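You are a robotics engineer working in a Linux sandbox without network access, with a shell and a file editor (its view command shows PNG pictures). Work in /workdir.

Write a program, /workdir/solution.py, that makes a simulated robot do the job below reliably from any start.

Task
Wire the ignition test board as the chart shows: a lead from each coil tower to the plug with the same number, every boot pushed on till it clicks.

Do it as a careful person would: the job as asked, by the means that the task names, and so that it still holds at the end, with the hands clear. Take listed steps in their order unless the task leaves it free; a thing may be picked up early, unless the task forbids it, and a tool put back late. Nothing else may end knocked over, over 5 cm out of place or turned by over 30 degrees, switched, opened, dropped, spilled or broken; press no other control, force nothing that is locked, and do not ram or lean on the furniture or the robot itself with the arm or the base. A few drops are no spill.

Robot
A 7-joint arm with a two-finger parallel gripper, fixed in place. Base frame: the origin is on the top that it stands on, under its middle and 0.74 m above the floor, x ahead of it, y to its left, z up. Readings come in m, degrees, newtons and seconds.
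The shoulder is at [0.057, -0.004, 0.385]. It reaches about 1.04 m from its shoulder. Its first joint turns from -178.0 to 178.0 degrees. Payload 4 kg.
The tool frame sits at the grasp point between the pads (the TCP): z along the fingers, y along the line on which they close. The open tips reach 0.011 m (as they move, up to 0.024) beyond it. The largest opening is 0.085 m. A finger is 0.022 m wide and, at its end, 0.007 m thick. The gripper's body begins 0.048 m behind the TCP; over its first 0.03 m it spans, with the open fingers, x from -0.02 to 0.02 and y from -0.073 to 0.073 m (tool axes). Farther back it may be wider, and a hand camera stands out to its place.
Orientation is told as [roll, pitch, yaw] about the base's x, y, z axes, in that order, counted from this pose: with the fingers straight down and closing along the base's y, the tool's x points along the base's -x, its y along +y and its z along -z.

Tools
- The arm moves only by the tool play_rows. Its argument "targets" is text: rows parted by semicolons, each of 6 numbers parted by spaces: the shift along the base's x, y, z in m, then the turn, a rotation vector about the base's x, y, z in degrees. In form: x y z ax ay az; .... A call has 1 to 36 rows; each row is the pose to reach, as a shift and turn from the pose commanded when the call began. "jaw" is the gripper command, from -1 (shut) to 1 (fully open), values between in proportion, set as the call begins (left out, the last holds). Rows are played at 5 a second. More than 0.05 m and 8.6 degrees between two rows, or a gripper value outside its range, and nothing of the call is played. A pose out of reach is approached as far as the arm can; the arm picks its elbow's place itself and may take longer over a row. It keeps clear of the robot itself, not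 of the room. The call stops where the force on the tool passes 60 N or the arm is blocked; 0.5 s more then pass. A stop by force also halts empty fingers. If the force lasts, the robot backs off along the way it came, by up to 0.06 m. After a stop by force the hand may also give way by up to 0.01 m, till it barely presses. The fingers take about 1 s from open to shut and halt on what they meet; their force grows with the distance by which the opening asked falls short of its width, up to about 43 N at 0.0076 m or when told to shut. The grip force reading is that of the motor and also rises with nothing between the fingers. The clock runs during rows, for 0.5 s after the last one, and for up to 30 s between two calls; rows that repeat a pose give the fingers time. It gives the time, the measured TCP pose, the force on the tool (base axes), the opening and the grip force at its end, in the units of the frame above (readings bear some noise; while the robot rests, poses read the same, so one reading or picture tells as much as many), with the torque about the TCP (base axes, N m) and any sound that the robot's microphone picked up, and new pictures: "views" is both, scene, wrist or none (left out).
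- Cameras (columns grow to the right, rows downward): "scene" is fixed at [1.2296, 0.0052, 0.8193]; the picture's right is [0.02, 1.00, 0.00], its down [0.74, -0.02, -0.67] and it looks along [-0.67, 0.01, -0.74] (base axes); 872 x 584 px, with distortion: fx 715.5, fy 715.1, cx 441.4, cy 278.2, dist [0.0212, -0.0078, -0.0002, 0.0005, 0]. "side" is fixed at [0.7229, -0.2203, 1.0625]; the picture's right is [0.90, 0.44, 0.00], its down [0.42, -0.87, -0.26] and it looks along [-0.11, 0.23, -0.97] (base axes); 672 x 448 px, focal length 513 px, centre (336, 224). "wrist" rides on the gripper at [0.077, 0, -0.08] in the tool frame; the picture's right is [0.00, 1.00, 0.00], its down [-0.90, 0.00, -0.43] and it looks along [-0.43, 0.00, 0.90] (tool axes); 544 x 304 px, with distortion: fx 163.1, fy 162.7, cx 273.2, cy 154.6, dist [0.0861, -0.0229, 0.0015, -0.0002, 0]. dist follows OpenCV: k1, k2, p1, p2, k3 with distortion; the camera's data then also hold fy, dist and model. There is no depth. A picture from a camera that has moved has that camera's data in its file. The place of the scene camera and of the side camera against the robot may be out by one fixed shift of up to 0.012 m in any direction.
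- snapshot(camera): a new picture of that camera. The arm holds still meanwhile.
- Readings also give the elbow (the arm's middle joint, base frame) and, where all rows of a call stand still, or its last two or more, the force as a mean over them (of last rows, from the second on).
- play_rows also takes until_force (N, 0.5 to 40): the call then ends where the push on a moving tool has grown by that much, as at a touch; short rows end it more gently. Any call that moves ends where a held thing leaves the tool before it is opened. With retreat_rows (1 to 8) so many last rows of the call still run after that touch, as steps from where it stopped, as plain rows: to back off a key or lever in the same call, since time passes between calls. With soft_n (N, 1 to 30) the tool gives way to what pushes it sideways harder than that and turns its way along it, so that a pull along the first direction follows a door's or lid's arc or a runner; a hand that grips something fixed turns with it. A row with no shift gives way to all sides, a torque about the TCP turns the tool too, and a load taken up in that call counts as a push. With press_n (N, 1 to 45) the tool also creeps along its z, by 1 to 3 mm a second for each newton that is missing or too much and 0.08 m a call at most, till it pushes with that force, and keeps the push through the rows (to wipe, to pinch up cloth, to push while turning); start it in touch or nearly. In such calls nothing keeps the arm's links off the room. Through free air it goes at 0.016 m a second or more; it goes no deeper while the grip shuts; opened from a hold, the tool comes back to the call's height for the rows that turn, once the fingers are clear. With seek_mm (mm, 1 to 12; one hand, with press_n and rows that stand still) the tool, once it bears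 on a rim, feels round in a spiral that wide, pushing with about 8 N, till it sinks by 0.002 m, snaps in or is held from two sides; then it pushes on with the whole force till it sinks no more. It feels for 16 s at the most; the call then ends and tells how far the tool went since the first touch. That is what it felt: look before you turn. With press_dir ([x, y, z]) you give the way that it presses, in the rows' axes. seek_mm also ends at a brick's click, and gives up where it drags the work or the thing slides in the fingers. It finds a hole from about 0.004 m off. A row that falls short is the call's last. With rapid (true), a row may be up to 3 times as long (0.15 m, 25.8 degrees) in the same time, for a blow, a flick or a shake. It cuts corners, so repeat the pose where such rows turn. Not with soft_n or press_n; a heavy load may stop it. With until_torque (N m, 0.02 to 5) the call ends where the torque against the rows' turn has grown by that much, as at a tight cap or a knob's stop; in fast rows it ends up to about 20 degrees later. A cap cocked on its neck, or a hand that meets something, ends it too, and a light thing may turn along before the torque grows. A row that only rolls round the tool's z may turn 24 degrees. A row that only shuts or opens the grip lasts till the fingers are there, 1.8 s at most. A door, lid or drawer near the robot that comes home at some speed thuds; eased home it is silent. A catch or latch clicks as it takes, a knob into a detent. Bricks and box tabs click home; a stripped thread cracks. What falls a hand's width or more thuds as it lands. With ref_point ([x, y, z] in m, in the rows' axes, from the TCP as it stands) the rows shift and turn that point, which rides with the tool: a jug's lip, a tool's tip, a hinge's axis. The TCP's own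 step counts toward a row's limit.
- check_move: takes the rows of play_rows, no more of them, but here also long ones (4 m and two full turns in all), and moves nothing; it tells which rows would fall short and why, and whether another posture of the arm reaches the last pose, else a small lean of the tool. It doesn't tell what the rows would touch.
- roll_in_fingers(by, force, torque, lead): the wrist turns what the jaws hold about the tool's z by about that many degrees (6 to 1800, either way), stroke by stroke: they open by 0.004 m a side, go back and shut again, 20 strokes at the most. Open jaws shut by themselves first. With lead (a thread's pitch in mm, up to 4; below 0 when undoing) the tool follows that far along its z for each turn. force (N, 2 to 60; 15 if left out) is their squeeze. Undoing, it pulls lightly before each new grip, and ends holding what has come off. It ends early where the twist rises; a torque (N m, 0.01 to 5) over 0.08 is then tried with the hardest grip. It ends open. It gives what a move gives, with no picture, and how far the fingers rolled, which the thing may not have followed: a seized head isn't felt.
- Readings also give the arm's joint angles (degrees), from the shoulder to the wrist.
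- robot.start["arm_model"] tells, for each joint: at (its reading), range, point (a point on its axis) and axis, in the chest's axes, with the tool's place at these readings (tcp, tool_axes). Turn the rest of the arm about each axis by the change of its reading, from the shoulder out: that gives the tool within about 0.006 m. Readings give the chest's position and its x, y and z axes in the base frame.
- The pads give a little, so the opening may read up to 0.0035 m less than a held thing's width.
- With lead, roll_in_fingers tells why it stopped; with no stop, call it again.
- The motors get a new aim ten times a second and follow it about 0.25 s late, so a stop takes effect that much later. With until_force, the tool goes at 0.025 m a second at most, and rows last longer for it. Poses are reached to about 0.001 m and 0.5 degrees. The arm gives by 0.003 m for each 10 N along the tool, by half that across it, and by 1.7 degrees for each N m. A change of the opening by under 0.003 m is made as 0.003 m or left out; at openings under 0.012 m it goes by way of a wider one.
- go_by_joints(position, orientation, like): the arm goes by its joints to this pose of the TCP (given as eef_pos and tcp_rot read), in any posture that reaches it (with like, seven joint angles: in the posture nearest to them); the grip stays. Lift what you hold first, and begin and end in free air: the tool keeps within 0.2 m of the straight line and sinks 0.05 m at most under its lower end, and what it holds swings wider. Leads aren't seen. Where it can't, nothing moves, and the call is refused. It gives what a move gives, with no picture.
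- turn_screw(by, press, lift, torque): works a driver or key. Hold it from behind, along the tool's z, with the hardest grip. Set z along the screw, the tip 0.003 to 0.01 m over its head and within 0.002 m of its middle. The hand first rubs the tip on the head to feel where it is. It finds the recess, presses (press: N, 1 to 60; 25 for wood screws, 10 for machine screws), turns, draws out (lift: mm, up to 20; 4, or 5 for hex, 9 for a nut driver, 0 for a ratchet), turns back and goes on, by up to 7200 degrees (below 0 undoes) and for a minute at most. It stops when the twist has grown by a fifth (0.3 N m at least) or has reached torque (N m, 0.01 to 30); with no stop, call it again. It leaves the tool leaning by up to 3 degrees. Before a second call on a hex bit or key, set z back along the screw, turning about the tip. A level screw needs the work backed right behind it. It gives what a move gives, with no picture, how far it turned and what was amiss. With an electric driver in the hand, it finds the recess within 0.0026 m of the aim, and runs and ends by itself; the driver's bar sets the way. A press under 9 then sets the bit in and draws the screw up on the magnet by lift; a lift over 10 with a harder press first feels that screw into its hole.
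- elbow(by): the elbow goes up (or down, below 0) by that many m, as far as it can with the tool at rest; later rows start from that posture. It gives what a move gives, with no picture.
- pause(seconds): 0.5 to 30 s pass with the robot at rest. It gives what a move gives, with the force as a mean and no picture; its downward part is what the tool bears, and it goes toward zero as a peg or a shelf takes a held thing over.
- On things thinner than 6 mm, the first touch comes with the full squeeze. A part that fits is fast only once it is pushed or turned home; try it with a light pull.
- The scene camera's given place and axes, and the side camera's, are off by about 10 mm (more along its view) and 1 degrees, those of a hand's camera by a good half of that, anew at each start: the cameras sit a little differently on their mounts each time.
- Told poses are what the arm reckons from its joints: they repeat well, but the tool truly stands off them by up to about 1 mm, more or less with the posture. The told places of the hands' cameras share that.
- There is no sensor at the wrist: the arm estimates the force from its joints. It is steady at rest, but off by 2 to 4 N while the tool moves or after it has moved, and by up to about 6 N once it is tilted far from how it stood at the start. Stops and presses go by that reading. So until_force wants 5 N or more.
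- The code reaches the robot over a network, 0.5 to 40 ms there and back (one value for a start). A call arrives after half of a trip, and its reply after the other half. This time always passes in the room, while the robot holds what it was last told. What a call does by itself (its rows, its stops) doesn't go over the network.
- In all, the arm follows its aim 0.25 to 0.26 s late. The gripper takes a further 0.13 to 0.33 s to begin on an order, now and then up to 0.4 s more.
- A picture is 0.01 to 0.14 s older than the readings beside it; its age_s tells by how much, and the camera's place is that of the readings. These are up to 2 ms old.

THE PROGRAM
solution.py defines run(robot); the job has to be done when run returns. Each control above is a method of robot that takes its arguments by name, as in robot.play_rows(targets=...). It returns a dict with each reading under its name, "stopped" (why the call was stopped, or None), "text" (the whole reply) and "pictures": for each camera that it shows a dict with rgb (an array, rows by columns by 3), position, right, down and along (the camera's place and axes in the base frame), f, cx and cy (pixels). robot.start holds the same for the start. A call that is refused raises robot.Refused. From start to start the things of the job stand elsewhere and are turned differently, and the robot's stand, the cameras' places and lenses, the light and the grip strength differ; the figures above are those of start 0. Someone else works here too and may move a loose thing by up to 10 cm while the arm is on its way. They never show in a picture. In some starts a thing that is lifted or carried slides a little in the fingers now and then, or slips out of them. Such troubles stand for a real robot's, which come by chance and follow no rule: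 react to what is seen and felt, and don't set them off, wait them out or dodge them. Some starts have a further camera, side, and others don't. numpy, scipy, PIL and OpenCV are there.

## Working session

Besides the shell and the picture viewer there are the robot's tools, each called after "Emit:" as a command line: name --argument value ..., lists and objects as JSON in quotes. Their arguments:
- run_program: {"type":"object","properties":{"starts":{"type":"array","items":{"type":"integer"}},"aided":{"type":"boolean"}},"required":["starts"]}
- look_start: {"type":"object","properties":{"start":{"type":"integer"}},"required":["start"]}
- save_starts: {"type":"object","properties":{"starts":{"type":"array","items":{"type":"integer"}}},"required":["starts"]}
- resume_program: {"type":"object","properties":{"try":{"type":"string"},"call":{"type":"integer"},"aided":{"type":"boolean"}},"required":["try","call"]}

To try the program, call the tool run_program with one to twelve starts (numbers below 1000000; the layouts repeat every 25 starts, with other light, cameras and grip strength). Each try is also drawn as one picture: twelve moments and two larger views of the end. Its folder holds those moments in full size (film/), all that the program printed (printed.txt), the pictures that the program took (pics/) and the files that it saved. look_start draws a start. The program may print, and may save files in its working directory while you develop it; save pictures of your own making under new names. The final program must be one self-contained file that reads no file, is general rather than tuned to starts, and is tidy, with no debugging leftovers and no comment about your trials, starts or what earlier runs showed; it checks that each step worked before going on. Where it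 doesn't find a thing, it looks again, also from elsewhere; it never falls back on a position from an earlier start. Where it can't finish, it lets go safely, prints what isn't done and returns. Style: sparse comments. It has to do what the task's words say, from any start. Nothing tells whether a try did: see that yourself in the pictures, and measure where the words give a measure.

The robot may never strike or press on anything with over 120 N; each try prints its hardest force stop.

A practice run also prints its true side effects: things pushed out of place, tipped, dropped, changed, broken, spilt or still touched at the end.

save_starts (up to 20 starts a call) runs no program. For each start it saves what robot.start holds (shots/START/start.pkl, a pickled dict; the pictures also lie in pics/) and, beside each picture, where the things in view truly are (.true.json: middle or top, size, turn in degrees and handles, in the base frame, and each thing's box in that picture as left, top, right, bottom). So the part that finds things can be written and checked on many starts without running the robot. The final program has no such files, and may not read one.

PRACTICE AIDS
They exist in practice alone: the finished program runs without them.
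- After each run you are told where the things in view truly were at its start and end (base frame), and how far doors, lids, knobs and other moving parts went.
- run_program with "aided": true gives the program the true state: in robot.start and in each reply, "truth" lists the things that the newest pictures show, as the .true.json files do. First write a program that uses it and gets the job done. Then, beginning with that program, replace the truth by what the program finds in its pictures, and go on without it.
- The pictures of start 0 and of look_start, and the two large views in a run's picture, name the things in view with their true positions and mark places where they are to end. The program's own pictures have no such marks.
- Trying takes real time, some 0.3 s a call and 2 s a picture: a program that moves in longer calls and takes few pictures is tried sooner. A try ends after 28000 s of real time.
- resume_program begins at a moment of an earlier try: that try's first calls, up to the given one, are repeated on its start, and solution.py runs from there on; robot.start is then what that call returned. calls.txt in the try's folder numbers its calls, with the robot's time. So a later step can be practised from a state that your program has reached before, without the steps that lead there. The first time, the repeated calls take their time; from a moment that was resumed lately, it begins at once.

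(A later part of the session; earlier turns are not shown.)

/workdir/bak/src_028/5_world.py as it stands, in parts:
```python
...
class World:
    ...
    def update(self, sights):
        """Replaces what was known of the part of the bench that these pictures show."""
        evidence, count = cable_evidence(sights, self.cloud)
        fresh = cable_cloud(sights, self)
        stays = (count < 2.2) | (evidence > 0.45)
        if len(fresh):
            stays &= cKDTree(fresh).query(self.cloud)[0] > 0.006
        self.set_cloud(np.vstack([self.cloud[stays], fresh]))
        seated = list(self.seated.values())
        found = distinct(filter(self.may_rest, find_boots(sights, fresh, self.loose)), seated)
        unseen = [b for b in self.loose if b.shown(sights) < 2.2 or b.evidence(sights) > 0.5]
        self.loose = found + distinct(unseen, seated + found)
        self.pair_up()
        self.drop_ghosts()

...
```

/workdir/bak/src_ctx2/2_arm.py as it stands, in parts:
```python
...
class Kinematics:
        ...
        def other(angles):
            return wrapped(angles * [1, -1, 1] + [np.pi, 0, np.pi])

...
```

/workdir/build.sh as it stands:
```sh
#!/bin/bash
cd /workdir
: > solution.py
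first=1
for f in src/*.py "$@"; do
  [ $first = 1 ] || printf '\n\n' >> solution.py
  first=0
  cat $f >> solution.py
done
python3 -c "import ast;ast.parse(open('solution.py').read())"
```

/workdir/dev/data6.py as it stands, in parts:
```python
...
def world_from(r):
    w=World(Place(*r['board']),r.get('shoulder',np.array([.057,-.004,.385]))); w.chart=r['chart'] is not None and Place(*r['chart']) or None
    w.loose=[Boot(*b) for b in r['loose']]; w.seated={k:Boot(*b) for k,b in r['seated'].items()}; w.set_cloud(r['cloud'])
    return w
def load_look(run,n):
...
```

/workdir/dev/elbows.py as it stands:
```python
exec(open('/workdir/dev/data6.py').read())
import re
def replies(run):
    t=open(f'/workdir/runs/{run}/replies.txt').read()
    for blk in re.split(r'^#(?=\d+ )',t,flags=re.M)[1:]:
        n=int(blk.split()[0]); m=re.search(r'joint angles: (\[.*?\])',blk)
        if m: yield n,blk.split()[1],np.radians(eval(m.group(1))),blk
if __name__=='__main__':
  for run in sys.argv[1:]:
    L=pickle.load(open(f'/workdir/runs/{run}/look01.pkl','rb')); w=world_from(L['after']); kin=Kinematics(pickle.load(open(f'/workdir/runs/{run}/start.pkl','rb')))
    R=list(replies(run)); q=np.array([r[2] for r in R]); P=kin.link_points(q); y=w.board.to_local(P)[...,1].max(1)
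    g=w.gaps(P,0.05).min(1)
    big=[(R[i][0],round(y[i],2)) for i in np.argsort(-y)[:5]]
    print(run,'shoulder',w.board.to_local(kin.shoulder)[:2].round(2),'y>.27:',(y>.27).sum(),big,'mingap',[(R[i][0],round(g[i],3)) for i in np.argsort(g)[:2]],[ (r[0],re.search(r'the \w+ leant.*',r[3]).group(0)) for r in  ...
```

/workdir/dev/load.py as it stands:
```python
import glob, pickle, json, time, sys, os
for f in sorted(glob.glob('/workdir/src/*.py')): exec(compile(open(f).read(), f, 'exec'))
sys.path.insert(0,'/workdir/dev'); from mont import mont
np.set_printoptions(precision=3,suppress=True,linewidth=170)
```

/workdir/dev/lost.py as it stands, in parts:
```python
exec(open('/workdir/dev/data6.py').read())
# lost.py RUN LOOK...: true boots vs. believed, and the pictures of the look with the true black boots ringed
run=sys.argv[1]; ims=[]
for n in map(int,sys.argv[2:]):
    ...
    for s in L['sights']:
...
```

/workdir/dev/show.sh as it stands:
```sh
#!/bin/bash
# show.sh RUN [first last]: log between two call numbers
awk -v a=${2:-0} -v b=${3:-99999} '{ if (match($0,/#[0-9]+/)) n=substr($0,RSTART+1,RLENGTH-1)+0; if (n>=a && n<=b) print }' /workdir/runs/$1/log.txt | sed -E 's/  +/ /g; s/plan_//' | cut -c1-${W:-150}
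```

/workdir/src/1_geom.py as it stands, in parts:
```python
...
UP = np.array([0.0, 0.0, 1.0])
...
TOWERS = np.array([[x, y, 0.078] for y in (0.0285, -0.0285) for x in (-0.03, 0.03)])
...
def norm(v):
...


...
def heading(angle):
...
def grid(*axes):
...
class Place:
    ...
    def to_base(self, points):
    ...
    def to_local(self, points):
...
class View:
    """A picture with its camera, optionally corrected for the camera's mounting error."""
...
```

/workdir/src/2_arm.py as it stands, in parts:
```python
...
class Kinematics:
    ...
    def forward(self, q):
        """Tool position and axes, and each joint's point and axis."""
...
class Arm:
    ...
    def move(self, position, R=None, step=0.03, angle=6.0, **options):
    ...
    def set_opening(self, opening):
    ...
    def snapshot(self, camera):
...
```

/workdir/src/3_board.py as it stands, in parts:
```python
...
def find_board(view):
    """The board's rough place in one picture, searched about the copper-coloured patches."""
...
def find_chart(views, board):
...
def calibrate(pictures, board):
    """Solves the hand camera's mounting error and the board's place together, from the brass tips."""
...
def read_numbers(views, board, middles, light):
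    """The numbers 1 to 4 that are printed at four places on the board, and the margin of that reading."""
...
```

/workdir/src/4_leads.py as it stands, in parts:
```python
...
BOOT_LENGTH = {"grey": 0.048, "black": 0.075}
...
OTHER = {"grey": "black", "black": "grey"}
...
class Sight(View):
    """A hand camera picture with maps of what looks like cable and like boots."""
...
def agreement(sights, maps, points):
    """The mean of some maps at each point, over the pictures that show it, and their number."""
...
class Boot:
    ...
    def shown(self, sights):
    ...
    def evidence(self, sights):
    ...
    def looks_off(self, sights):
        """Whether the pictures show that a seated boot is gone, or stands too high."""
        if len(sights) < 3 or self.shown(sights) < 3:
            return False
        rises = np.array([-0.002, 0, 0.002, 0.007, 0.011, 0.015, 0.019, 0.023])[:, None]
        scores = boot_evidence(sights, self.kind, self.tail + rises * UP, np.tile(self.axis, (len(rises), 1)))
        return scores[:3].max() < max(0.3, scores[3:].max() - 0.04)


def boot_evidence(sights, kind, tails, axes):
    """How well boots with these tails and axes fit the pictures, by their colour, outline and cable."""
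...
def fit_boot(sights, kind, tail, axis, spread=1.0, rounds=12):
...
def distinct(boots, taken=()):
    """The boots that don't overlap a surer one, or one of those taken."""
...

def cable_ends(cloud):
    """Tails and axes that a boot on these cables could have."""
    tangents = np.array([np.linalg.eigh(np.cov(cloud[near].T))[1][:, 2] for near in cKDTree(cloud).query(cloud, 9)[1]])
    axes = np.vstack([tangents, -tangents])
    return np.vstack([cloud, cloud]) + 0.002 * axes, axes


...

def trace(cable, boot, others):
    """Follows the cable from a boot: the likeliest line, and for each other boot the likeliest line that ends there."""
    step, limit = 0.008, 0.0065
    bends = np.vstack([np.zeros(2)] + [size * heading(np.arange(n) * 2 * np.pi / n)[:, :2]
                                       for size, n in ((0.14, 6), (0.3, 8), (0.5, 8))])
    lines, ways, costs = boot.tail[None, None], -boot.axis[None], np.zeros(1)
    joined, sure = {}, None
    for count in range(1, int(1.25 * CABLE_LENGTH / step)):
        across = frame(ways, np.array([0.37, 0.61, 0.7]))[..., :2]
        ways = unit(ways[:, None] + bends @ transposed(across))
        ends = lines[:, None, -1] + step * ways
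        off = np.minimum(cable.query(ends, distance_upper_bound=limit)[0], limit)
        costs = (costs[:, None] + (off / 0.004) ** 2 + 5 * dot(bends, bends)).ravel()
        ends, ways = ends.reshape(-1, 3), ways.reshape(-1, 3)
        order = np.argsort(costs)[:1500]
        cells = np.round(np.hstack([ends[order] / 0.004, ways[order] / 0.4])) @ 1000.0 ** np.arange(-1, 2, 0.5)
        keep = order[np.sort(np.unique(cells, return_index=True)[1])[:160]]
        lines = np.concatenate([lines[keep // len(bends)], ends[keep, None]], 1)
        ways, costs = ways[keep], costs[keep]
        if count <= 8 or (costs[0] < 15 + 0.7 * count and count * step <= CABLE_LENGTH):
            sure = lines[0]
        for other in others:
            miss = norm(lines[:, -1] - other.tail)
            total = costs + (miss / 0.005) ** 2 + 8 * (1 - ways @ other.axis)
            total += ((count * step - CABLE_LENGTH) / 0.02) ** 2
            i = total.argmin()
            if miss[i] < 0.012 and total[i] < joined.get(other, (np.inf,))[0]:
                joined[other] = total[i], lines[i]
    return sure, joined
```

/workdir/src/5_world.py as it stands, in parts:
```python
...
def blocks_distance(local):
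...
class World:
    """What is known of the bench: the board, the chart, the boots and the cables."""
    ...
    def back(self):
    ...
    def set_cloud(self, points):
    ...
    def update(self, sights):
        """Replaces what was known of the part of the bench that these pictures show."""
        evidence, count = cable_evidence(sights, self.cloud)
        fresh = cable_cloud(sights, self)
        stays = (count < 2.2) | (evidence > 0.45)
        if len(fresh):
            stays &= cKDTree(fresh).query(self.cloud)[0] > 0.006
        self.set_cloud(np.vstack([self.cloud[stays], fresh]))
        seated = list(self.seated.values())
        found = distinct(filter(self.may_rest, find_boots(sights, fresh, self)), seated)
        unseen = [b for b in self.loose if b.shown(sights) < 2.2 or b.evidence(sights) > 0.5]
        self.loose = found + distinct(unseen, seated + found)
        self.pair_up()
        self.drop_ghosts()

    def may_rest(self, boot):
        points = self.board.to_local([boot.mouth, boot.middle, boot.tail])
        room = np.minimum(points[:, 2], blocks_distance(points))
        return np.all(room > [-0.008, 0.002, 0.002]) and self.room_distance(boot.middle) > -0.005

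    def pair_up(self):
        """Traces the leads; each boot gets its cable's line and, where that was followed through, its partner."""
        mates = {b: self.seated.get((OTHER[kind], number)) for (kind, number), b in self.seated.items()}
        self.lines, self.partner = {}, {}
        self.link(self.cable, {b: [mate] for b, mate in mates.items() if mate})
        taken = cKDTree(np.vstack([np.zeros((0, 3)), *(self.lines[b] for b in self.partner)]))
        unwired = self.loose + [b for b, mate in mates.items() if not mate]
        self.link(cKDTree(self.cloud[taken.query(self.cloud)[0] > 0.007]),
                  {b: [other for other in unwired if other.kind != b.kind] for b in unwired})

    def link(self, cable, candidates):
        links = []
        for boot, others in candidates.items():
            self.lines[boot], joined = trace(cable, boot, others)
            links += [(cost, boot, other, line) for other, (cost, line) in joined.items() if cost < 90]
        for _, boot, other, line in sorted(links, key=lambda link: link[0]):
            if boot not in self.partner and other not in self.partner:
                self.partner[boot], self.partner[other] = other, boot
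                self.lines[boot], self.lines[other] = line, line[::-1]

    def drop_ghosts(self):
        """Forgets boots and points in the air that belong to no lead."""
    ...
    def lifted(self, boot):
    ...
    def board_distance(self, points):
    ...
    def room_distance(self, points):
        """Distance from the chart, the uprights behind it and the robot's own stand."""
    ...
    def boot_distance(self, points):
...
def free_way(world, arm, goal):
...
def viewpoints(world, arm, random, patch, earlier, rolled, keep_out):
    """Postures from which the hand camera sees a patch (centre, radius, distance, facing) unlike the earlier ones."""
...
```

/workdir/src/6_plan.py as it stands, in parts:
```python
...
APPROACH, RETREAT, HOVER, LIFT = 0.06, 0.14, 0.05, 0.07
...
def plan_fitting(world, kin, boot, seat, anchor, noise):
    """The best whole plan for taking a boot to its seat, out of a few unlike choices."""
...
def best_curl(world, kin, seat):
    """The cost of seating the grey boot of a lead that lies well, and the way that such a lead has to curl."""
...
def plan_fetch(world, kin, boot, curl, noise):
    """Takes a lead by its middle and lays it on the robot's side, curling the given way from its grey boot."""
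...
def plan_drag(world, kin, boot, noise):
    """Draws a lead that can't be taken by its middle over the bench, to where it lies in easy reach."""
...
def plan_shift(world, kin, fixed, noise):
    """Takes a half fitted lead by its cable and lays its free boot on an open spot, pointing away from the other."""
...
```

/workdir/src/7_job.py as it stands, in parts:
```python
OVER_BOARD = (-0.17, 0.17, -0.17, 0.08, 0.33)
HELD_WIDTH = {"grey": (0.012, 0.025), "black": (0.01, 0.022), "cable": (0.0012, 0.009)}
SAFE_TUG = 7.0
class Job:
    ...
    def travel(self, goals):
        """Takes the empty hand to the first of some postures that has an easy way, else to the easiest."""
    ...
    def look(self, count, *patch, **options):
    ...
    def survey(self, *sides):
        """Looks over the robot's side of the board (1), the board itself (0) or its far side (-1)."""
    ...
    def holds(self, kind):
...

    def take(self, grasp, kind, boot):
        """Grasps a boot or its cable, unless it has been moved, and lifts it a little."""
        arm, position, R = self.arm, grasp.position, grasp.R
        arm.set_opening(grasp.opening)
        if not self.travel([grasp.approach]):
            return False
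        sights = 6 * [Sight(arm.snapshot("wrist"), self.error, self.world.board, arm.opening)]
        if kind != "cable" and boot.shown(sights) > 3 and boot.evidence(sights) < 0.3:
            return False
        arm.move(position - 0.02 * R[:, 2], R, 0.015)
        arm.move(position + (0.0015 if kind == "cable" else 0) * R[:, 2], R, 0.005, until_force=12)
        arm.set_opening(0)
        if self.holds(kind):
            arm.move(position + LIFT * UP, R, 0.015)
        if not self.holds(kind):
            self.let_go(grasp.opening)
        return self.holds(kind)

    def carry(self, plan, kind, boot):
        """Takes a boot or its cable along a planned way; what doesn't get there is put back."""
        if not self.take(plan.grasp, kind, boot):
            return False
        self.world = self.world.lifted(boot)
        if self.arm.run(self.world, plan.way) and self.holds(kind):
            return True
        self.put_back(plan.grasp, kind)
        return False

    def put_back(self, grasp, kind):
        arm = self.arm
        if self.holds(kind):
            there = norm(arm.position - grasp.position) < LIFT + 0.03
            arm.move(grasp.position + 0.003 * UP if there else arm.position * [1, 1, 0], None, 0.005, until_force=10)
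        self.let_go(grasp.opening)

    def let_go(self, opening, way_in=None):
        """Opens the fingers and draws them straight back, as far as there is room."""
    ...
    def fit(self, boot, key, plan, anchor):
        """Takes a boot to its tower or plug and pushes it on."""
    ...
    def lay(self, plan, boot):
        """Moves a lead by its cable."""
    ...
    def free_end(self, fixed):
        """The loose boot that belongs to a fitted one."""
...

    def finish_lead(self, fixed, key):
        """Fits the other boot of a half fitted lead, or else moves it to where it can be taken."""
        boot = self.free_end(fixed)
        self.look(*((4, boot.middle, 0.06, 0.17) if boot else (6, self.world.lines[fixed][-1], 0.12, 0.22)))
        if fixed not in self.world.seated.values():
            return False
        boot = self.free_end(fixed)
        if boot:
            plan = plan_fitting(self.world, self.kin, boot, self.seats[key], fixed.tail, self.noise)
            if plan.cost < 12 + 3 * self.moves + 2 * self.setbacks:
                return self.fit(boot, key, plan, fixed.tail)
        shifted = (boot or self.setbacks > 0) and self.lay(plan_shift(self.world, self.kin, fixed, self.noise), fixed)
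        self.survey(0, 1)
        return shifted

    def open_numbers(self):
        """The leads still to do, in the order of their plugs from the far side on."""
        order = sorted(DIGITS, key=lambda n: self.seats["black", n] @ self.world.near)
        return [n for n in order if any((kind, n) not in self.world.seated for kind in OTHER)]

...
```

```bash
cd /workdir; python3 - <<'E'
p='src/4_leads.py'; s=open(p).read()
old=s[s.index("def cable_ends("):s.index("def trace(")]
new='''def first_fits(sights, kind, tails, axes, count):
    """Rough fits from the likeliest of many tails and axes."""
    score, fits = boot_evidence(sights, kind, tails, axes), []
    while len(fits) < count and score.max(initial=0) > 0.2:
        i = score.argmax()
        fits.append(fit_boot(sights, kind, tails[i], axes[i], 1.3, 6))
        score[(norm(tails - tails[i]) < 0.012) & (axes @ axes[i] > 0.6)] = 0
    return fits


def confirmed(sights, fits):
    fits = [fit_boot(sights, b.kind, b.tail, b.axis, 0.5) for b in fits if b.quality > 0.42]
    return [b for b in fits if b.quality > 0.66]


def find_boots(sights, cloud, known):
    """The boots at the ends of the cables and at the places where some were before."""
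    fits = [fit_boot(sights, b.kind, b.tail, b.axis, 1.0, 6) for b in known]
    if len(cloud) >= 10:
        tangents = np.array([np.linalg.eigh(np.cov(cloud[near].T))[1][:, 2]
                             for near in cKDTree(cloud).query(cloud, 9)[1]])
        axes = np.vstack([tangents, -tangents])
        for kind in BOOT_LENGTH:
            fits += first_fits(sights, kind, np.vstack([cloud, cloud]) + 0.002 * axes, axes, 12)
    return confirmed(sights, fits)


def dark_shapes(sights, world):
    """What looks like a black boot, whether or not a cable is seen at it."""
    places = grid(np.arange(-0.4, 0.4, 0.008), np.arange(-0.24, 0.26, 0.008), np.arange(0.012, 0.11, 0.008))
    points = world.board.to_base(places)
    darkness, count = agreement(sights, [sight.blots for sight in sights], points)
    darkness *= count > 2.2
    points = points[np.argsort(-darkness)[:min(600, np.sum(darkness > 0.55))]]
    points = points[(world.board_distance(points) > 0.004) & (world.boot_distance(points) > 0.004)][:120]
    axes = np.vstack([np.sin(tilt) * heading(np.arange(n) * 2 * np.pi / n) - np.cos(tilt) * UP
                      for tilt, n in ((0, 1), (0.45, 6), (0.9, 11), (1.35, 14))])
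    tails = (points[:, None] - BOOT_LENGTH["black"] / 2 * axes).reshape(-1, 3)
    return confirmed(sights, first_fits(sights, "black", tails, np.tile(axes, (len(points), 1)), 5))


'''
s=s.replace(old,new); open(p,'w').write(s)
p='src/5_world.py'; s=open(p).read()
s=s.replace("find_boots(sights, fresh, self)","find_boots(sights, fresh, self.loose)")
s=s.replace('''        self.pair_up()
        self.drop_ghosts()
''','''        self.pair_up()
        if any(b not in self.partner for b in seated):
            self.pair_up(distinct(filter(self.may_rest, dark_shapes(sights, self)), seated + self.loose))
        self.drop_ghosts()
''')
old=s[s.index("    def may_rest(self, boot):"):s.index("    def link(self")]
new='''    def may_rest(self, boot):
        points = self.board.to_local([boot.mouth + 0.008 * abs(boot.axis[2]) ** 3 * UP, boot.middle, boot.tail])
        return min(points[:, 2].min(), blocks_distance(points).min()) > 0.002 and self.room_distance(boot.middle) > 0

    def pair_up(self, doubtful=()):
        """Gives each boot its cable's line and its partner; a doubtful boot counts if a fitted lead runs to it."""
        mates = {b: self.seated.get((OTHER[kind], number)) for (kind, number), b in self.seated.items()}
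        self.lines, self.partner = {}, {}
        self.link(self.cable, {b: [mate] for b, mate in mates.items() if mate})
        taken = cKDTree(np.vstack([np.zeros((0, 3)), *(self.lines[b] for b in self.partner)]))
        unwired = self.loose + [b for b, mate in mates.items() if not mate]
        self.link(cKDTree(self.cloud[taken.query(self.cloud)[0] > 0.007]),
                  {b: [other for other in (*unwired, *(doubtful if b in mates else ())) if other.kind != b.kind]
                   for b in unwired})
        self.loose += [b for b in doubtful if b in self.partner]

'''
s=s.replace(old,new); open(p,'w').write(s)
E
export OMP_NUM_THREADS=1
(python3 dev/relook.py 028_start2 028_start14 028_start15 028_start16 > /tmp/r1.txt 2>&1 &) ; python3 dev/relook.py 028_start19 028_start17 028_start18 028_start7 > /tmp/r2.txt 2>&1; sleep 40; cat /tmp/r1.txt /tmp/r2.txt | cut -c1-220
```

```text
028_start2 3 OLD miss [('b', [21, -7, 4])] false [] | NEW miss [] false []
028_start2 10 OLD miss [('b', [5, 13, 4])] false [] | NEW miss [('b', [5, 13, 4])] false []
028_start2 18 OLD miss [('b', [5, 13, 4])] false [] | NEW miss [('b', [5, 13, 4])] false []
028_start2 21 OLD miss [('b', [5, 13, 4])] false [] | NEW miss [] false []
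028_start2 25 OLD miss [('b', [5, 13, 4])] false [] | NEW miss [] false []
028_start2 28 OLD miss [('b', [5, 13, 4])] false [] | NEW miss [] false []
028_start2 29 OLD miss [('b', [4, 8, 4])] false [] | NEW miss [] false []
028_start2 31 OLD miss [('b', [4, 8, 4])] false [] | NEW miss [] false []
028_start14 3 OLD miss [('g', [-31, 5, 1])] false [] | NEW miss [('g', [-31, 5, 1])] false []
028_start19 24 OLD miss [('b', [0, 10, 4])] false [] | NEW miss [] false []
028_start19 25 OLD miss [('b', [0, 10, 4])] false [] | NEW miss [] false []
028_start19 26 OLD miss [('b', [0, 10, 4])] false [] | NEW miss [] false []
028_start19 28 OLD miss [('b', [0, 10, 4])] false [] | NEW miss [] false []
028_start19 30 OLD miss [] false [('g', [-18, 13, 4], 0.75)] | NEW miss [] false [('g', [-18, 13, 4], 0.75)]
028_start19 31 OLD miss [] false [('g', [-7, 13, 3], 0.69), ('g', [-18, 13, 4], 0.68), ('g', [-10, 13, 5], 0.67)] | NEW miss [] false [('g', [-7, 13, 3], 0.69), ('g', [-18, 13, 4], 0.68), ('g', [-10, 13, 5], 0.67)]
028_start17 23 OLD miss [] false [] | NEW miss [] false [('g', [-3, -14, 5], 0.66)]
028_start18 5 OLD miss [] false [('b', [20, 2, 3], 0.75)] | NEW miss [] false [('b', [20, 2, 3], 0.75)]
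028_start18 16 OLD miss [] false [('g', [0, -1, 22], 0.7)] | NEW miss [] false []
028_start7 3 OLD miss [('b', [22, 1, 4])] false [] | NEW miss [] false []
028_start7 23 OLD miss [] false [('b', [20, -3, 2], 0.72)] | NEW miss [] false [('b', [20, -3, 2], 0.72)]
028_start7 27 OLD miss [('b', [19, -10, 3])] false [] | NEW miss [] false []
028_start7 28 OLD miss [('b', [19, -10, 3])] false [] | NEW miss [] false []
old miss/false, new miss/false, cpu [  7.      7.      0.      7.    284.645]
```

```bash
cd /workdir; sleep 20; tail -3 /tmp/r1.txt | cut -c1-200; W=140 dev/show.sh 028_start15 260 345; W=140 dev/show.sh 028_start18 225 305;  W=140 dev/show.sh 028_start7 240 330; cat dev/calls.sh; dev/calls.sh 028_start19 408 418; dev/calls.sh 028_start18 480 500
```

```text
028_start2 31 OLD miss [('b', [4, 8, 4])] false [] | NEW miss [] false []
028_start14 3 OLD miss [('g', [-31, 5, 1])] false [] | NEW miss [('g', [-31, 5, 1])] false []
old miss/false, new miss/false, cpu [  9.      0.      3.      0.    328.369]
 L11 #267 t484 n6: b[-42 -10 1]11 b[23 3 1]7
START 2 #267 t484 sb0 mv0
 L12 #283 t511 n5: b[23 3 1]7
 L13 #301 t538 n6: b[23 3 1]7
START 2 #301 t538 sb1 mv0
 L14 #318 t564 n6: b[23 3 1]10P g[29 -1 1]9P g[30 11 2]7
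 L15 #333 t586 n5: b[23 3 1]10P g[29 -1 1]8P g[30 11 2]7
 fetch g[29 -1 1] 4.1 at [20 -22 3] mid[11 4 45] to[-21 -19 4] way-87
 L9 #231 t443 n6: b[-33 -10 1]11 b[20 2 3]8
START 2 #231 t443 sb0 mv0
 L10 #244 t462 n5: b[20 2 3]8
 L11 #256 t479 n6: b[20 2 3]8
START 2 #256 t479 sb1 mv0
 L12 #278 t515 n6: b[21 3 1]11P b[29 7 1]11P g[25 -2 1]8P g[33 2 1]8P
 L13 #291 t537 n5: b[21 3 1]11P b[29 7 1]10P g[25 -1 1]8P g[33 2 1]8P
 fetch g[33 2 1] 5.1 at [20 -16 3] mid[10 6 49] to[-30 -16 4] way-132
 L10 #245 t445 n6: b[36 -6 1]11
START 3 #245 t445 sb0 mv0
 L11 #259 t465 n5: 
 L12 #274 t483 n6: 
START 3 #274 t483 sb1 mv0
 way cost 12.6 [-13 -18 18]->[-19 8 15] #278 t490
 way cost 8.7 [-24 -23 8]->[-16 6 14] #299 t521
 L13 #305 t531 n6: b[-39 13 1]10P b[-24 8 1]10P g[-33 13 1]8P g[-18 6 1]7P
 way cost 7.1 [-17 -19 12]->[-15 2 11] #317 t552
 L14 #322 t560 n5: b[-24 7 1]9P g[-33 12 1]8P b[-39 13 1]10P g[-18 6 1]7P
 fetch g[-18 6 1] 7.0 at [-21 -17 3] mid[13 -12 36] to[18 -19 4] way-119
#!/bin/bash
# calls.sh RUN first last
awk -v a=$2 -v b=$3 '/^#[0-9]+ /{n=substr($1,2)+0; p=(n>=a&&n<=b)} p' /workdir/runs/$1/replies.txt | grep -E "^(#|eef|tcp_rot|contact|grip_w|heard|stopped)" | tr '\n' ' ' | sed 's/#/\n#/g' | sed -E "s/play_rows//; s/'targets': //; s/eef_pos: //; s/tcp_rot: //; s/contact_force: /F/; s/grip_width: /w/; s/'until_force': /uf/; s/'press_n.*'seek_mm': 7/seek/; s/, /,/g" | cut -c1-${W:-130}
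echo

#408 go_by_joints  [0.8684,0.2223,0.0581] [3.0,54.1,-125.9] F[0.7,-2.0,2.4] w0.0232 
#409  {1} [0.8888,0.1981,0.0559] [0.5,57.8,-132.6] F[1.4,-1.5,2.7] w0.0232 
#410 snapshot {'camera': 'wrist'} 
#411  {3} [0.9113,0.2223,0.0354] [0.3,57.6,-133.2] F[2.6,-0.9,1.8] w0.0232 
#412  {5,uf12} [0.9249,0.2345,0.0281] [0.6,58.3,-132.8] F[-0.9,-3.5,9.5] w0.0236 
#413  {6,'jaw': -1.0} [0.9241,0.2401,0.0279] [-0.1,58.8,-133.1] F[-1.5,-0.2,8.5] w0.0 
#414  {1} [0.9241,0.2401,0.0279] [-0.1,58.8,-133.1] F[-1.5,-0.1,8.4] w0.0 
#415  {6,'jaw': -0.45882352941176474} [0.9233,0.2413,0.0269] [0.1,58.3,-133.1] F[2.5,-2.5,1.5] w0.0228 
#416  {29,uf7.0} [0.8411,0.1502,0.0946] [0.1,58.3,-133.4] F[2.5,-2.3,0.7] w0.0228 
#417  {4,uf7.0} [0.7924,0.0898,0.094] [3.2,47.6,-111.3] F[1.9,-1.7,0.6] w0.0228 
#418  {6,'jaw': 1.0} [0.7922,0.0898,0.0947] [3.2,47.6,-111.3] F[2.0,-2.1,1.4] w0.0848 


#480  {5} [0.7162,0.1992,0.0977] [0.2,14.4,-151.3] F[1.8,-0.3,0.6] w0.006 
#481  {15} [0.6417,0.2695,0.4679] [2.7,13.3,-150.0] F[3.3,-0.7,0.2] w0.006 
#482  {5} [0.569,0.3084,0.5442] [12.4,11.6,-147.9] F[2.4,-0.4,-0.6] w0.006 
#483 go_by_joints  [0.5682,0.309,0.5444] [12.3,11.6,-147.8] F[3.3,-0.7,-1.6] w0.006 
#484  {4} [0.467,0.316,0.5468] [16.5,15.2,-153.3] F[2.3,-0.9,-0.8] w0.006 
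#485 go_by_joints  [0.4666,0.3164,0.5459] [16.6,15.1,-153.3] F[1.7,-2.1,-1.2] w0.006 
#486  {4} [0.3683,0.293,0.5462] [10.5,16.6,-163.1] F[1.2,0.1,-0.8] w0.006 
#488  {1} [0.3453,0.2836,0.5468] [8.4,15.0,-165.5] F[2.3,-0.8,-0.6] w0.006 
#490  {1} [0.3208,0.2755,0.5464] [5.8,13.4,-168.5] F[2.0,0.5,1.0] w0.006 
#492  {1} [0.2994,0.2641,0.541] [3.9,10.6,-170.5] F[1.5,0.1,-1.1] w0.006 
#493 go_by_joints  [0.2994,0.2642,0.5411] [3.9,10.7,-170.4] F[1.5,0.4,-1.1] w0.006 
#494 go_by_joints  [0.2995,0.264,0.5409] [3.9,10.7,-170.4] F[1.7,1.6,-0.2] w0.006 
#495  {14} [0.3193,0.1075,0.2477] [-0.4,3.0,-174.7] F[1.4,0.0,1.3] w0.006 
#496 go_by_joints  [0.32,0.1072,0.2476] [-0.3,2.9,-174.6] F[2.3,-0.9,0.0] w0.006 
#497 go_by_joints  [0.3202,0.1073,0.248] [-0.3,3.0,-174.6] F[2.5,-0.5,0.5] w0.006 
#498  {9} [0.334,-0.0609,0.1024] [0.1,3.0,-174.3] F[1.6,-1.1,-1.5] w0.006 
#499 go_by_joints  [0.3341,-0.0602,0.1024] [0.1,3.1,-174.4] F[0.6,-1.4,-1.0] w0.006 
#500  {4} [0.3418,-0.1298,0.0378] [0.0,2.8,-174.9] F[0.1,1.0,1.4] w0.006 
```

```bash
cd /workdir; R="028_start2 028_start14 028_start15 028_start16 028_start19 028_start17 028_start18 028_start7"; python3 dev/track.py $R | cut -c1-200; python3 dev/elbows.py $R | cut -c1-200 | tail -30; grep -c thud runs/028_*/replies.txt
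```

```text
028_start2 #48 chart ((-135, 241), 141.0); #352 s4 (87, 5); #369 s4 (87, 2); #414 s4 (92, 7); #435 s4 (93, 3); #566 s4 (84, 0)
028_start14 #35 chart ((-77, 193), 42.0)
028_start15 #39 chart ((-57, 231), 55.0); #92 s3 (85, 3)
028_start16 #42 chart ((-82, 263), 145.0); #591 s5 (84, 3); #595 s5 (84, 0)
028_start19 #36 chart ((-54, 207), 43.0); #679 chart ((-54, 208), 43.0)
028_start17 #37 chart ((-52, 233), 46.0); #393 s0 (84, 3)
028_start18 #42 chart ((60, 267), 49.0)
028_start7 #39 chart ((77, 252), 128.0); #569 s1 (84, 3); #698 s3 (85, 2); #698 s1 (84, 1)
028_start2 shoulder [0.41 0.15] y>.27: 0 [(812, np.float64(0.25)), (810, np.float64(0.25)), (808, np.float64(0.25)), (1133, np.float64(0.24)), (718, np.float64(0.24))] mingap [(812, np.float64(0.032))
028_start14 shoulder [-0.41  0.2 ] y>.27: 0 [(258, np.float64(0.24)), (425, np.float64(0.23)), (256, np.float64(0.23)), (259, np.float64(0.23)), (68, np.float64(0.23))] mingap [(258, np.float64(0.041)
028_start15 shoulder [-0.41  0.2 ] y>.27: 0 [(493, np.float64(0.26)), (75, np.float64(0.26)), (169, np.float64(0.25)), (580, np.float64(0.24)), (473, np.float64(0.24))] mingap [(493, np.float64(0.03))
028_start16 shoulder [0.46 0.15] y>.27: 0 [(349, np.float64(0.24)), (72, np.float64(0.24)), (289, np.float64(0.24)), (84, np.float64(0.23)), (630, np.float64(0.23))] mingap [(579, np.float64(0.035)), 
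028_start19 shoulder [-0.41  0.2 ] y>.27: 0 [(223, np.float64(0.26)), (201, np.float64(0.25)), (314, np.float64(0.25)), (315, np.float64(0.24)), (316, np.float64(0.24))] mingap [(223, np.float64(0.027
028_start17 shoulder [-0.41  0.2 ] y>.27: 0 [(231, np.float64(0.25)), (499, np.float64(0.25)), (398, np.float64(0.25)), (400, np.float64(0.24)), (162, np.float64(0.24))] mingap [(231, np.float64(0.038
028_start18 shoulder [-0.41  0.1 ] y>.27: 0 [(177, np.float64(0.25)), (145, np.float64(0.24)), (510, np.float64(0.23)), (390, np.float64(0.23)), (269, np.float64(0.23))] mingap [(177, np.float64(0.032
028_start7 shoulder [0.46 0.15] y>.27: 1 [(288, np.float64(0.28)), (285, np.float64(0.26)), (291, np.float64(0.25)), (286, np.float64(0.25)), (287, np.float64(0.25))] mingap [(288, np.float64(0.007)),
runs/028_start14/replies.txt:0
runs/028_start15/replies.txt:0
runs/028_start16/replies.txt:0
runs/028_start17/replies.txt:0
runs/028_start18/replies.txt:0
runs/028_start19/replies.txt:0
runs/028_start2/replies.txt:0
runs/028_start7/replies.txt:0
```

```bash
cd /workdir; cat > /tmp/t.py <<'E'
exec(open('/workdir/dev/data6.py').read())
run=sys.argv[1]
for n in map(int,sys.argv[2:]):
    L=load_look(run,n); b=L['board']; w=world_from(L['before']); S=L['sights']
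    for k,x in w.seated.items():
        if k[0]!='grey': continue
        T=[t['centre'][2] for t in L['truth'] if 'boot' in t['name'] and norm((t['centre']-x.middle)[:2])<.01]
        rises = np.array([-0.002, 0, 0.002, 0.007, 0.011, 0.015, 0.019, 0.023])[:, None]
        sc = boot_evidence(S, x.kind, x.tail + rises * UP, np.tile(x.axis, (len(rises), 1)))
        print(n,L['call'],k,T,'shown %.1f'%x.shown(S),'dist %.2f'%np.median([norm(s.position-x.middle) for s in S]),sc.round(2),x.looks_off(S))
E
python3 /tmp/t.py 028_start2 15 17 18 20 21 23 24 25; grep -n heard runs/028_start2/replies.txt | head -20; awk '/^#/{n=$1} /^heard/{print n,$0}' runs/028_start2/replies.txt
```

```text
15 369 ('grey', 1) [0.084] shown 3.7 dist 0.41 [0.49 0.5  0.5  0.47 0.45 0.44 0.42 0.41] False
15 369 ('grey', 2) [0.084] shown 3.9 dist 0.39 [0.57 0.58 0.58 0.51 0.46 0.42 0.39 0.38] False
17 398 ('grey', 1) [0.084] shown 1.3 dist 0.33 [0.11 0.12 0.12 0.13 0.13 0.   0.   0.15] False
17 398 ('grey', 2) [0.084] shown 5.5 dist 0.32 [0.56 0.56 0.53 0.42 0.36 0.31 0.28 0.27] False
18 435 ('grey', 1) [0.084] shown 4.3 dist 0.40 [0.43 0.43 0.42 0.36 0.34 0.33 0.32 0.32] False
18 435 ('grey', 2) [0.084] shown 4.5 dist 0.39 [0.57 0.57 0.56 0.46 0.41 0.38 0.32 0.3 ] False
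20 462 ('grey', 1) [0.084] shown 0.8 dist 0.33 [0. 0. 0. 0. 0. 0. 0. 0.] False
20 462 ('grey', 2) [0.084] shown 4.6 dist 0.30 [0.61 0.63 0.59 0.48 0.41 0.34 0.3  0.27] False
21 506 ('grey', 1) [0.084] shown 4.4 dist 0.39 [0.55 0.57 0.57 0.55 0.53 0.52 0.5  0.47] False
21 506 ('grey', 2) [0.084] shown 4.4 dist 0.39 [0.52 0.52 0.52 0.49 0.43 0.41 0.39 0.36] False
23 530 ('grey', 1) [0.084] shown 0.0 dist 0.24 [0. 0. 0. 0. 0. 0. 0. 0.] False
23 530 ('grey', 2) [0.084] shown 1.0 dist 0.20 [0. 0. 0. 0. 0. 0. 0. 0.] False
24 566 ('grey', 1) [0.084] shown 3.7 dist 0.41 [0.37 0.39 0.39 0.39 0.38 0.37 0.36 0.36] False
24 566 ('grey', 2) [0.084] shown 3.9 dist 0.40 [0.41 0.42 0.41 0.38 0.36 0.34 0.32 0.3 ] False
25 581 ('grey', 1) [0.084] shown 6.0 dist 0.27 [0.46 0.49 0.49 0.4  0.36 0.35 0.32 0.31] False
25 581 ('grey', 2) [0.084] shown 4.8 dist 0.28 [0.5  0.52 0.51 0.43 0.36 0.3  0.26 0.25] False
676:heard: snap
1528:heard: snap
2732:heard: snap
4814:heard: pop
5578:heard: snap
8104:heard: snap
9670:heard: snap
10174:heard: snap
11699:heard: snap
12272:heard: snap
#69 heard: snap
#146 heard: snap
#261 heard: snap
#472 heard: pop
#545 heard: snap
#783 heard: snap
#920 heard: snap
#965 heard: snap
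#1099 heard: snap
#1149 heard: snap
```

```bash
cd /workdir; sed -i "s/if k\[0\]!='grey': continue/if k[0]!='black': continue/" /tmp/t.py; python3 /tmp/t.py 028_start2 10 11 12 14 15 16 17 18 19 20 24 25 26
```

```text
10 279 ('black', 1) [0.084] shown 2.7 dist 0.41 [0.2  0.22 0.23 0.2  0.18 0.18 0.15 0.14] False
11 296 ('black', 1) [0.084] shown 5.7 dist 0.25 [0.93 0.92 0.85 0.66 0.55 0.48 0.4  0.36] False
12 310 ('black', 1) [0.084] shown 4.1 dist 0.40 [0.87 0.84 0.78 0.61 0.52 0.47 0.42 0.4 ] False
14 340 ('black', 1) [0.084] shown 5.9 dist 0.30 [0.96 0.91 0.85 0.65 0.54 0.47 0.39 0.37] False
15 369 ('black', 1) [0.087] shown 3.5 dist 0.43 [0.82 0.81 0.78 0.68 0.6  0.52 0.44 0.41] False
16 381 ('black', 1) [0.087] shown 0.0 dist 0.40 [0. 0. 0. 0. 0. 0. 0. 0.] False
17 398 ('black', 1) [0.087] shown 5.4 dist 0.32 [0.85 0.85 0.82 0.72 0.65 0.58 0.52 0.48] False
18 435 ('black', 1) [0.093] shown 3.1 dist 0.38 [0.8  0.8  0.81 0.83 0.78 0.71 0.63 0.6 ] False
19 447 ('black', 1) [0.093] shown 0.1 dist 0.40 [0. 0. 0. 0. 0. 0. 0. 0.] False
20 462 ('black', 1) [0.093] shown 5.7 dist 0.30 [0.77 0.79 0.81 0.82 0.74 0.66 0.59 0.53] False
24 566 ('black', 1) [0.084] shown 3.5 dist 0.41 [0.84 0.81 0.76 0.61 0.53 0.47 0.41 0.38] False
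25 581 ('black', 1) [0.084] shown 2.2 dist 0.36 [0.67 0.68 0.66 0.55 0.46 0.44 0.25 0.23] False
26 596 ('black', 1) [0.084] shown 3.8 dist 0.41 [0.84 0.85 0.83 0.68 0.6  0.54 0.49 0.45] False
```

```bash
cd /workdir; cat > /tmp/t.py <<'E'
exec(open('/workdir/dev/data6.py').read())
rows=[]
for f in sorted(glob.glob(f'/workdir/runs/{sys.argv[1]}_*/look*.pkl')):
    run=f.split('/')[-2]; n=int(f[-6:-4]); L=load_look(run,n); w=world_from(L['before']); S=L['sights']
    for k,x in w.seated.items():
        T=[t['centre'][2] for t in L['truth'] if 'boot' in t['name'] and norm((t['centre']-x.middle)[:2])<.01]
        if not T or x.shown(S)<3: continue
        rises = np.array([-0.002, 0, 0.002, 0.007, 0.011, 0.015, 0.019, 0.023])[:, None]
        sc = boot_evidence(S, x.kind, x.tail + rises * UP, np.tile(x.axis, (len(rises), 1)))
        rows.append((k[0]=='black',T[0],np.median([norm(s.position-x.middle) for s in S]),sc[:3].max(),sc[:3].max()-sc[3:].max()))
pickle.dump(np.array(rows),open(f'/tmp/h{sys.argv[1]}.pkl','wb'))
E
export OMP_NUM_THREADS=1; python3 /tmp/t.py 028 & python3 /tmp/t.py 017; wait; python3 - <<'E'
import pickle,numpy as np
r=np.vstack([pickle.load(open(f'/tmp/h{n}.pkl','rb')) for n in ('028','017')]); np.set_printoptions(precision=2,suppress=True)
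for k in (0,1):
    for lo,hi in ((0,.3),(.3,1)):
        s=r[(r[:,0]==k)&(r[:,1]<.0855)&(r[:,2]>lo)&(r[:,2]<=hi)]
        print('black' if k else 'grey',lo,hi,len(s),'score',np.percentile(s[:,3],[0,2,10,50]),'diff',np.percentile(s[:,4],[0,2,10,50]))
print(r[r[:,1]>.0865]*[1,1000,1,1,1])
E
```

```text
grey 0 0.3 47 score [0.   0.35 0.43 0.52] diff [0.   0.07 0.09 0.15]
grey 0.3 1 420 score [0.22 0.34 0.39 0.51] diff [-0.01 -0.    0.03  0.09]
black 0 0.3 14 score [0.   0.19 0.73 0.88] diff [0.   0.05 0.21 0.29]
black 0.3 1 262 score [0.51 0.59 0.7  0.85] diff [0.09 0.11 0.14 0.21]
[[ 1.   87.    0.43  0.82  0.14]
 [ 1.   87.    0.32  0.85  0.13]
 [ 1.   93.    0.38  0.81 -0.02]
 [ 1.   93.    0.3   0.81 -0.01]]
```

```bash
cd /workdir; python3 - <<'E'
p='src/4_leads.py'; s=open(p).read()
s=s.replace("return scores[:3].max() < max(0.3, scores[3:].max() - 0.04)",
 'return scores[:3].max() < max(0.3, scores[3:].max() + (0.05 if self.kind == "black" else 0.01))')
open(p,'w').write(s)
p='src/5_world.py'; s=open(p).read()
old=s[s.index("    def may_rest(self, boot):"):s.index("    def pair_up(")]
new='''    def may_rest(self, boot):
        """False for what would be inside the bench or the board, and for what is printed on the chart."""
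        points = self.board.to_local([boot.mouth + 0.008 * abs(boot.axis[2]) ** 3 * UP, boot.middle, boot.tail])
        lowest = points[:, 2].min()
        return (min(lowest, blocks_distance(points).min()) > 0.002
                and self.room_distance(boot.middle) > (0.012 if lowest > 0.018 else 0))

'''
s=s.replace(old,new); open(p,'w').write(s)

p='src/7_job.py'; s=open(p).read()
old=s[s.index("    def take(self, grasp, kind, boot):"):s.index("    def put_back(self")]
new='''    def take(self, grasp, kind, boot):
        """Grasps a boot or its cable, unless it has been moved."""
        arm, position, R = self.arm, grasp.position, grasp.R
        arm.set_opening(grasp.opening)
        if not self.travel([grasp.approach]):
            return False
        sights = 6 * [Sight(arm.snapshot("wrist"), self.error, self.world.board, arm.opening)]
        if kind != "cable" and boot.shown(sights) > 3 and boot.evidence(sights) < 0.3:
            return False
        arm.move(position - 0.02 * R[:, 2], R, 0.015)
        arm.move(position + (0.0015 if kind == "cable" else 0) * R[:, 2], R, 0.005, until_force=12)
        arm.set_opening(0)
        if self.holds(kind):
            return True
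        self.let_go(grasp.opening)
        return False

    def carry(self, plan, kind, boot):
        """Takes a boot or its cable along a planned way; what doesn't get there is put back."""
        arm, grasp = self.arm, plan.grasp
        guard = {"until_force": SAFE_TUG + 1} if boot in self.world.seated.values() else {}
        if not self.take(grasp, kind, boot):
            return False
        self.world = self.world.lifted(boot)
        if (arm.move(grasp.position + LIFT * UP, grasp.R, 0.015, **guard) and self.holds(kind)
                and arm.run(self.world, plan.way, **guard) and self.holds(kind)):
            return True
        self.put_back(grasp, kind)
        return False

'''
s=s.replace(old,new)
old=s[s.index("    def finish_lead(self, fixed, key):"):s.index("    def open_numbers(")]
new='''    def find_free_end(self, fixed):
        """Looks closely at that boot; where it is missing, under the end of the cable and then round the coil."""
        world, boot = self.world, self.free_end(fixed)
        if boot:
            self.look(4, boot.middle, 0.06, 0.17)
        around = [world.board.origin + x * world.near + y * world.back for x, y in AROUND_COIL]
        for attempt in range(len(around) + 1):
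            if fixed not in world.seated.values():
                return None
            if self.free_end(fixed):
                break
            end = world.lines[fixed][-1] * [1, 1, 0]
            around.sort(key=lambda spot: norm(spot - end))
            self.look(6, (around.pop(0) if attempt else end) + 0.06 * UP, 0.12, 0.22)
        return self.free_end(fixed)

    def finish_lead(self, fixed, key):
        """Fits the other boot of a half fitted lead, or else moves it to where it can be taken."""
        boot = self.find_free_end(fixed)
        if fixed not in self.world.seated.values():
            return False
        if boot:
            plan = plan_fitting(self.world, self.kin, boot, self.seats[key], fixed.tail, self.noise)
            if plan.cost < 12 + 3 * self.moves + 2 * self.setbacks:
                return self.fit(boot, key, plan, fixed.tail)
        shifted = self.lay(plan_shift(self.world, self.kin, fixed, self.noise), fixed)
        self.survey(0, 1)
        return shifted

'''
s=s.replace(old,new)
s=s.replace("HELD_WIDTH =","AROUND_COIL = [(0.22, 0.08), (0.2, -0.12), (0, 0.1), (0, -0.17), (-0.16, -0.02)]\nHELD_WIDTH =",1)
open(p,'w').write(s)
E
cat > dev/fuzz.py <<'E'
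exec(open('/workdir/dev/data6.py').read())
import traceback
L=load_look('028_start2',25); b=L['board']; kin=L['kin']; seats=L['seats']
def attempt(name,f):
    try: r=f(); print(name,'ok',getattr(r,'cost',''))
    except Exception: print(name,'FAIL',traceback.format_exc()[-420:])
for shade in (0,128,255):
    w=world_from(L['before']); S=[Sight(dict(p,rgb=np.full_like(p['rgb'],shade)),L['error'],b) for p in L['pics']]
    attempt(f'blank {shade}',lambda:w.update(S))
    attempt('  board',lambda:find_board(View(S[0].picture))); attempt('  cal',lambda:calibrate([s.picture for s in S],b)); attempt('  chart',lambda:find_chart(S[:2],b))
    attempt('  numbers',lambda:read_numbers(S,b,TOWERS,True))
w=World(b,kin.shoulder); attempt('empty world',lambda:w.update(S))
w=world_from(L['before']); w.update(L['sights']); fixed=w.seated['grey',2]; boot=w.partner[fixed]; far=[x for x in w.loose if x.kind=='grey'][0]; noise=lambda:0
def every(tag):
    attempt(tag+' fit2',lambda:plan_fitting(w,kin,boot,seats['black',2],fixed.tail,noise))
    attempt(tag+' fit1',lambda:plan_fitting(w,kin,far,seats['grey',3],None,noise))
    attempt(tag+' curl',lambda:best_curl(w,kin,seats['grey',3]))
    attempt(tag+' fetch',lambda:plan_fetch(w,kin,far,1,noise)); attempt(tag+' drag',lambda:plan_drag(w,kin,far,noise)); attempt(tag+' shift',lambda:plan_shift(w,kin,fixed,noise))
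every('plain')
g=World.ground_cost; World.ground_cost=lambda s,p:np.full(p.shape[:-1],np.inf); every('noground'); World.ground_cost=g
g=World.gaps; World.gaps=lambda s,p,r:np.full(p.shape[:-1],-1.0); every('blocked'); World.gaps=g
g=Kinematics.strain; Kinematics.strain=lambda s,q:np.full(q.shape[:-1],np.inf); every('unreachable')
class A: pass
arm=A(); arm.kin=kin; arm.q=L['q']; arm.position,arm.R=kin.forward(arm.q)[:2]; arm.opening=.085
attempt('views',lambda:list(viewpoints(w,arm,np.random.default_rng(0),(b.origin,.1,.2,UP),[],0,None))); Kinematics.strain=g
attempt('views far',lambda:list(viewpoints(w,arm,np.random.default_rng(0),(b.origin+5,.1,.2,UP),[],0,None)))
attempt('views inside chart',lambda:list(viewpoints(w,arm,np.random.default_rng(0),(w.chart.to_base([0,.1,.03]),.1,.2,UP),[],0,None)))
attempt('way self',lambda:free_way(w,arm,arm.q))
w.set_cloud(np.zeros((0,3))); w.pair_up(); every('nocloud')
E
python3 dev/fuzz.py 2>&1 | grep -v " ok" | head -60; echo done
```

```text
done
```

```bash
cd /workdir; cp -r src bak/src_029; ./build.sh dev/hooks.py; df -h /workdir | tail -1; du -sh runs
```

```text
/dev/vda        252G  8.1G   74G  10% /
6.6G	runs
```

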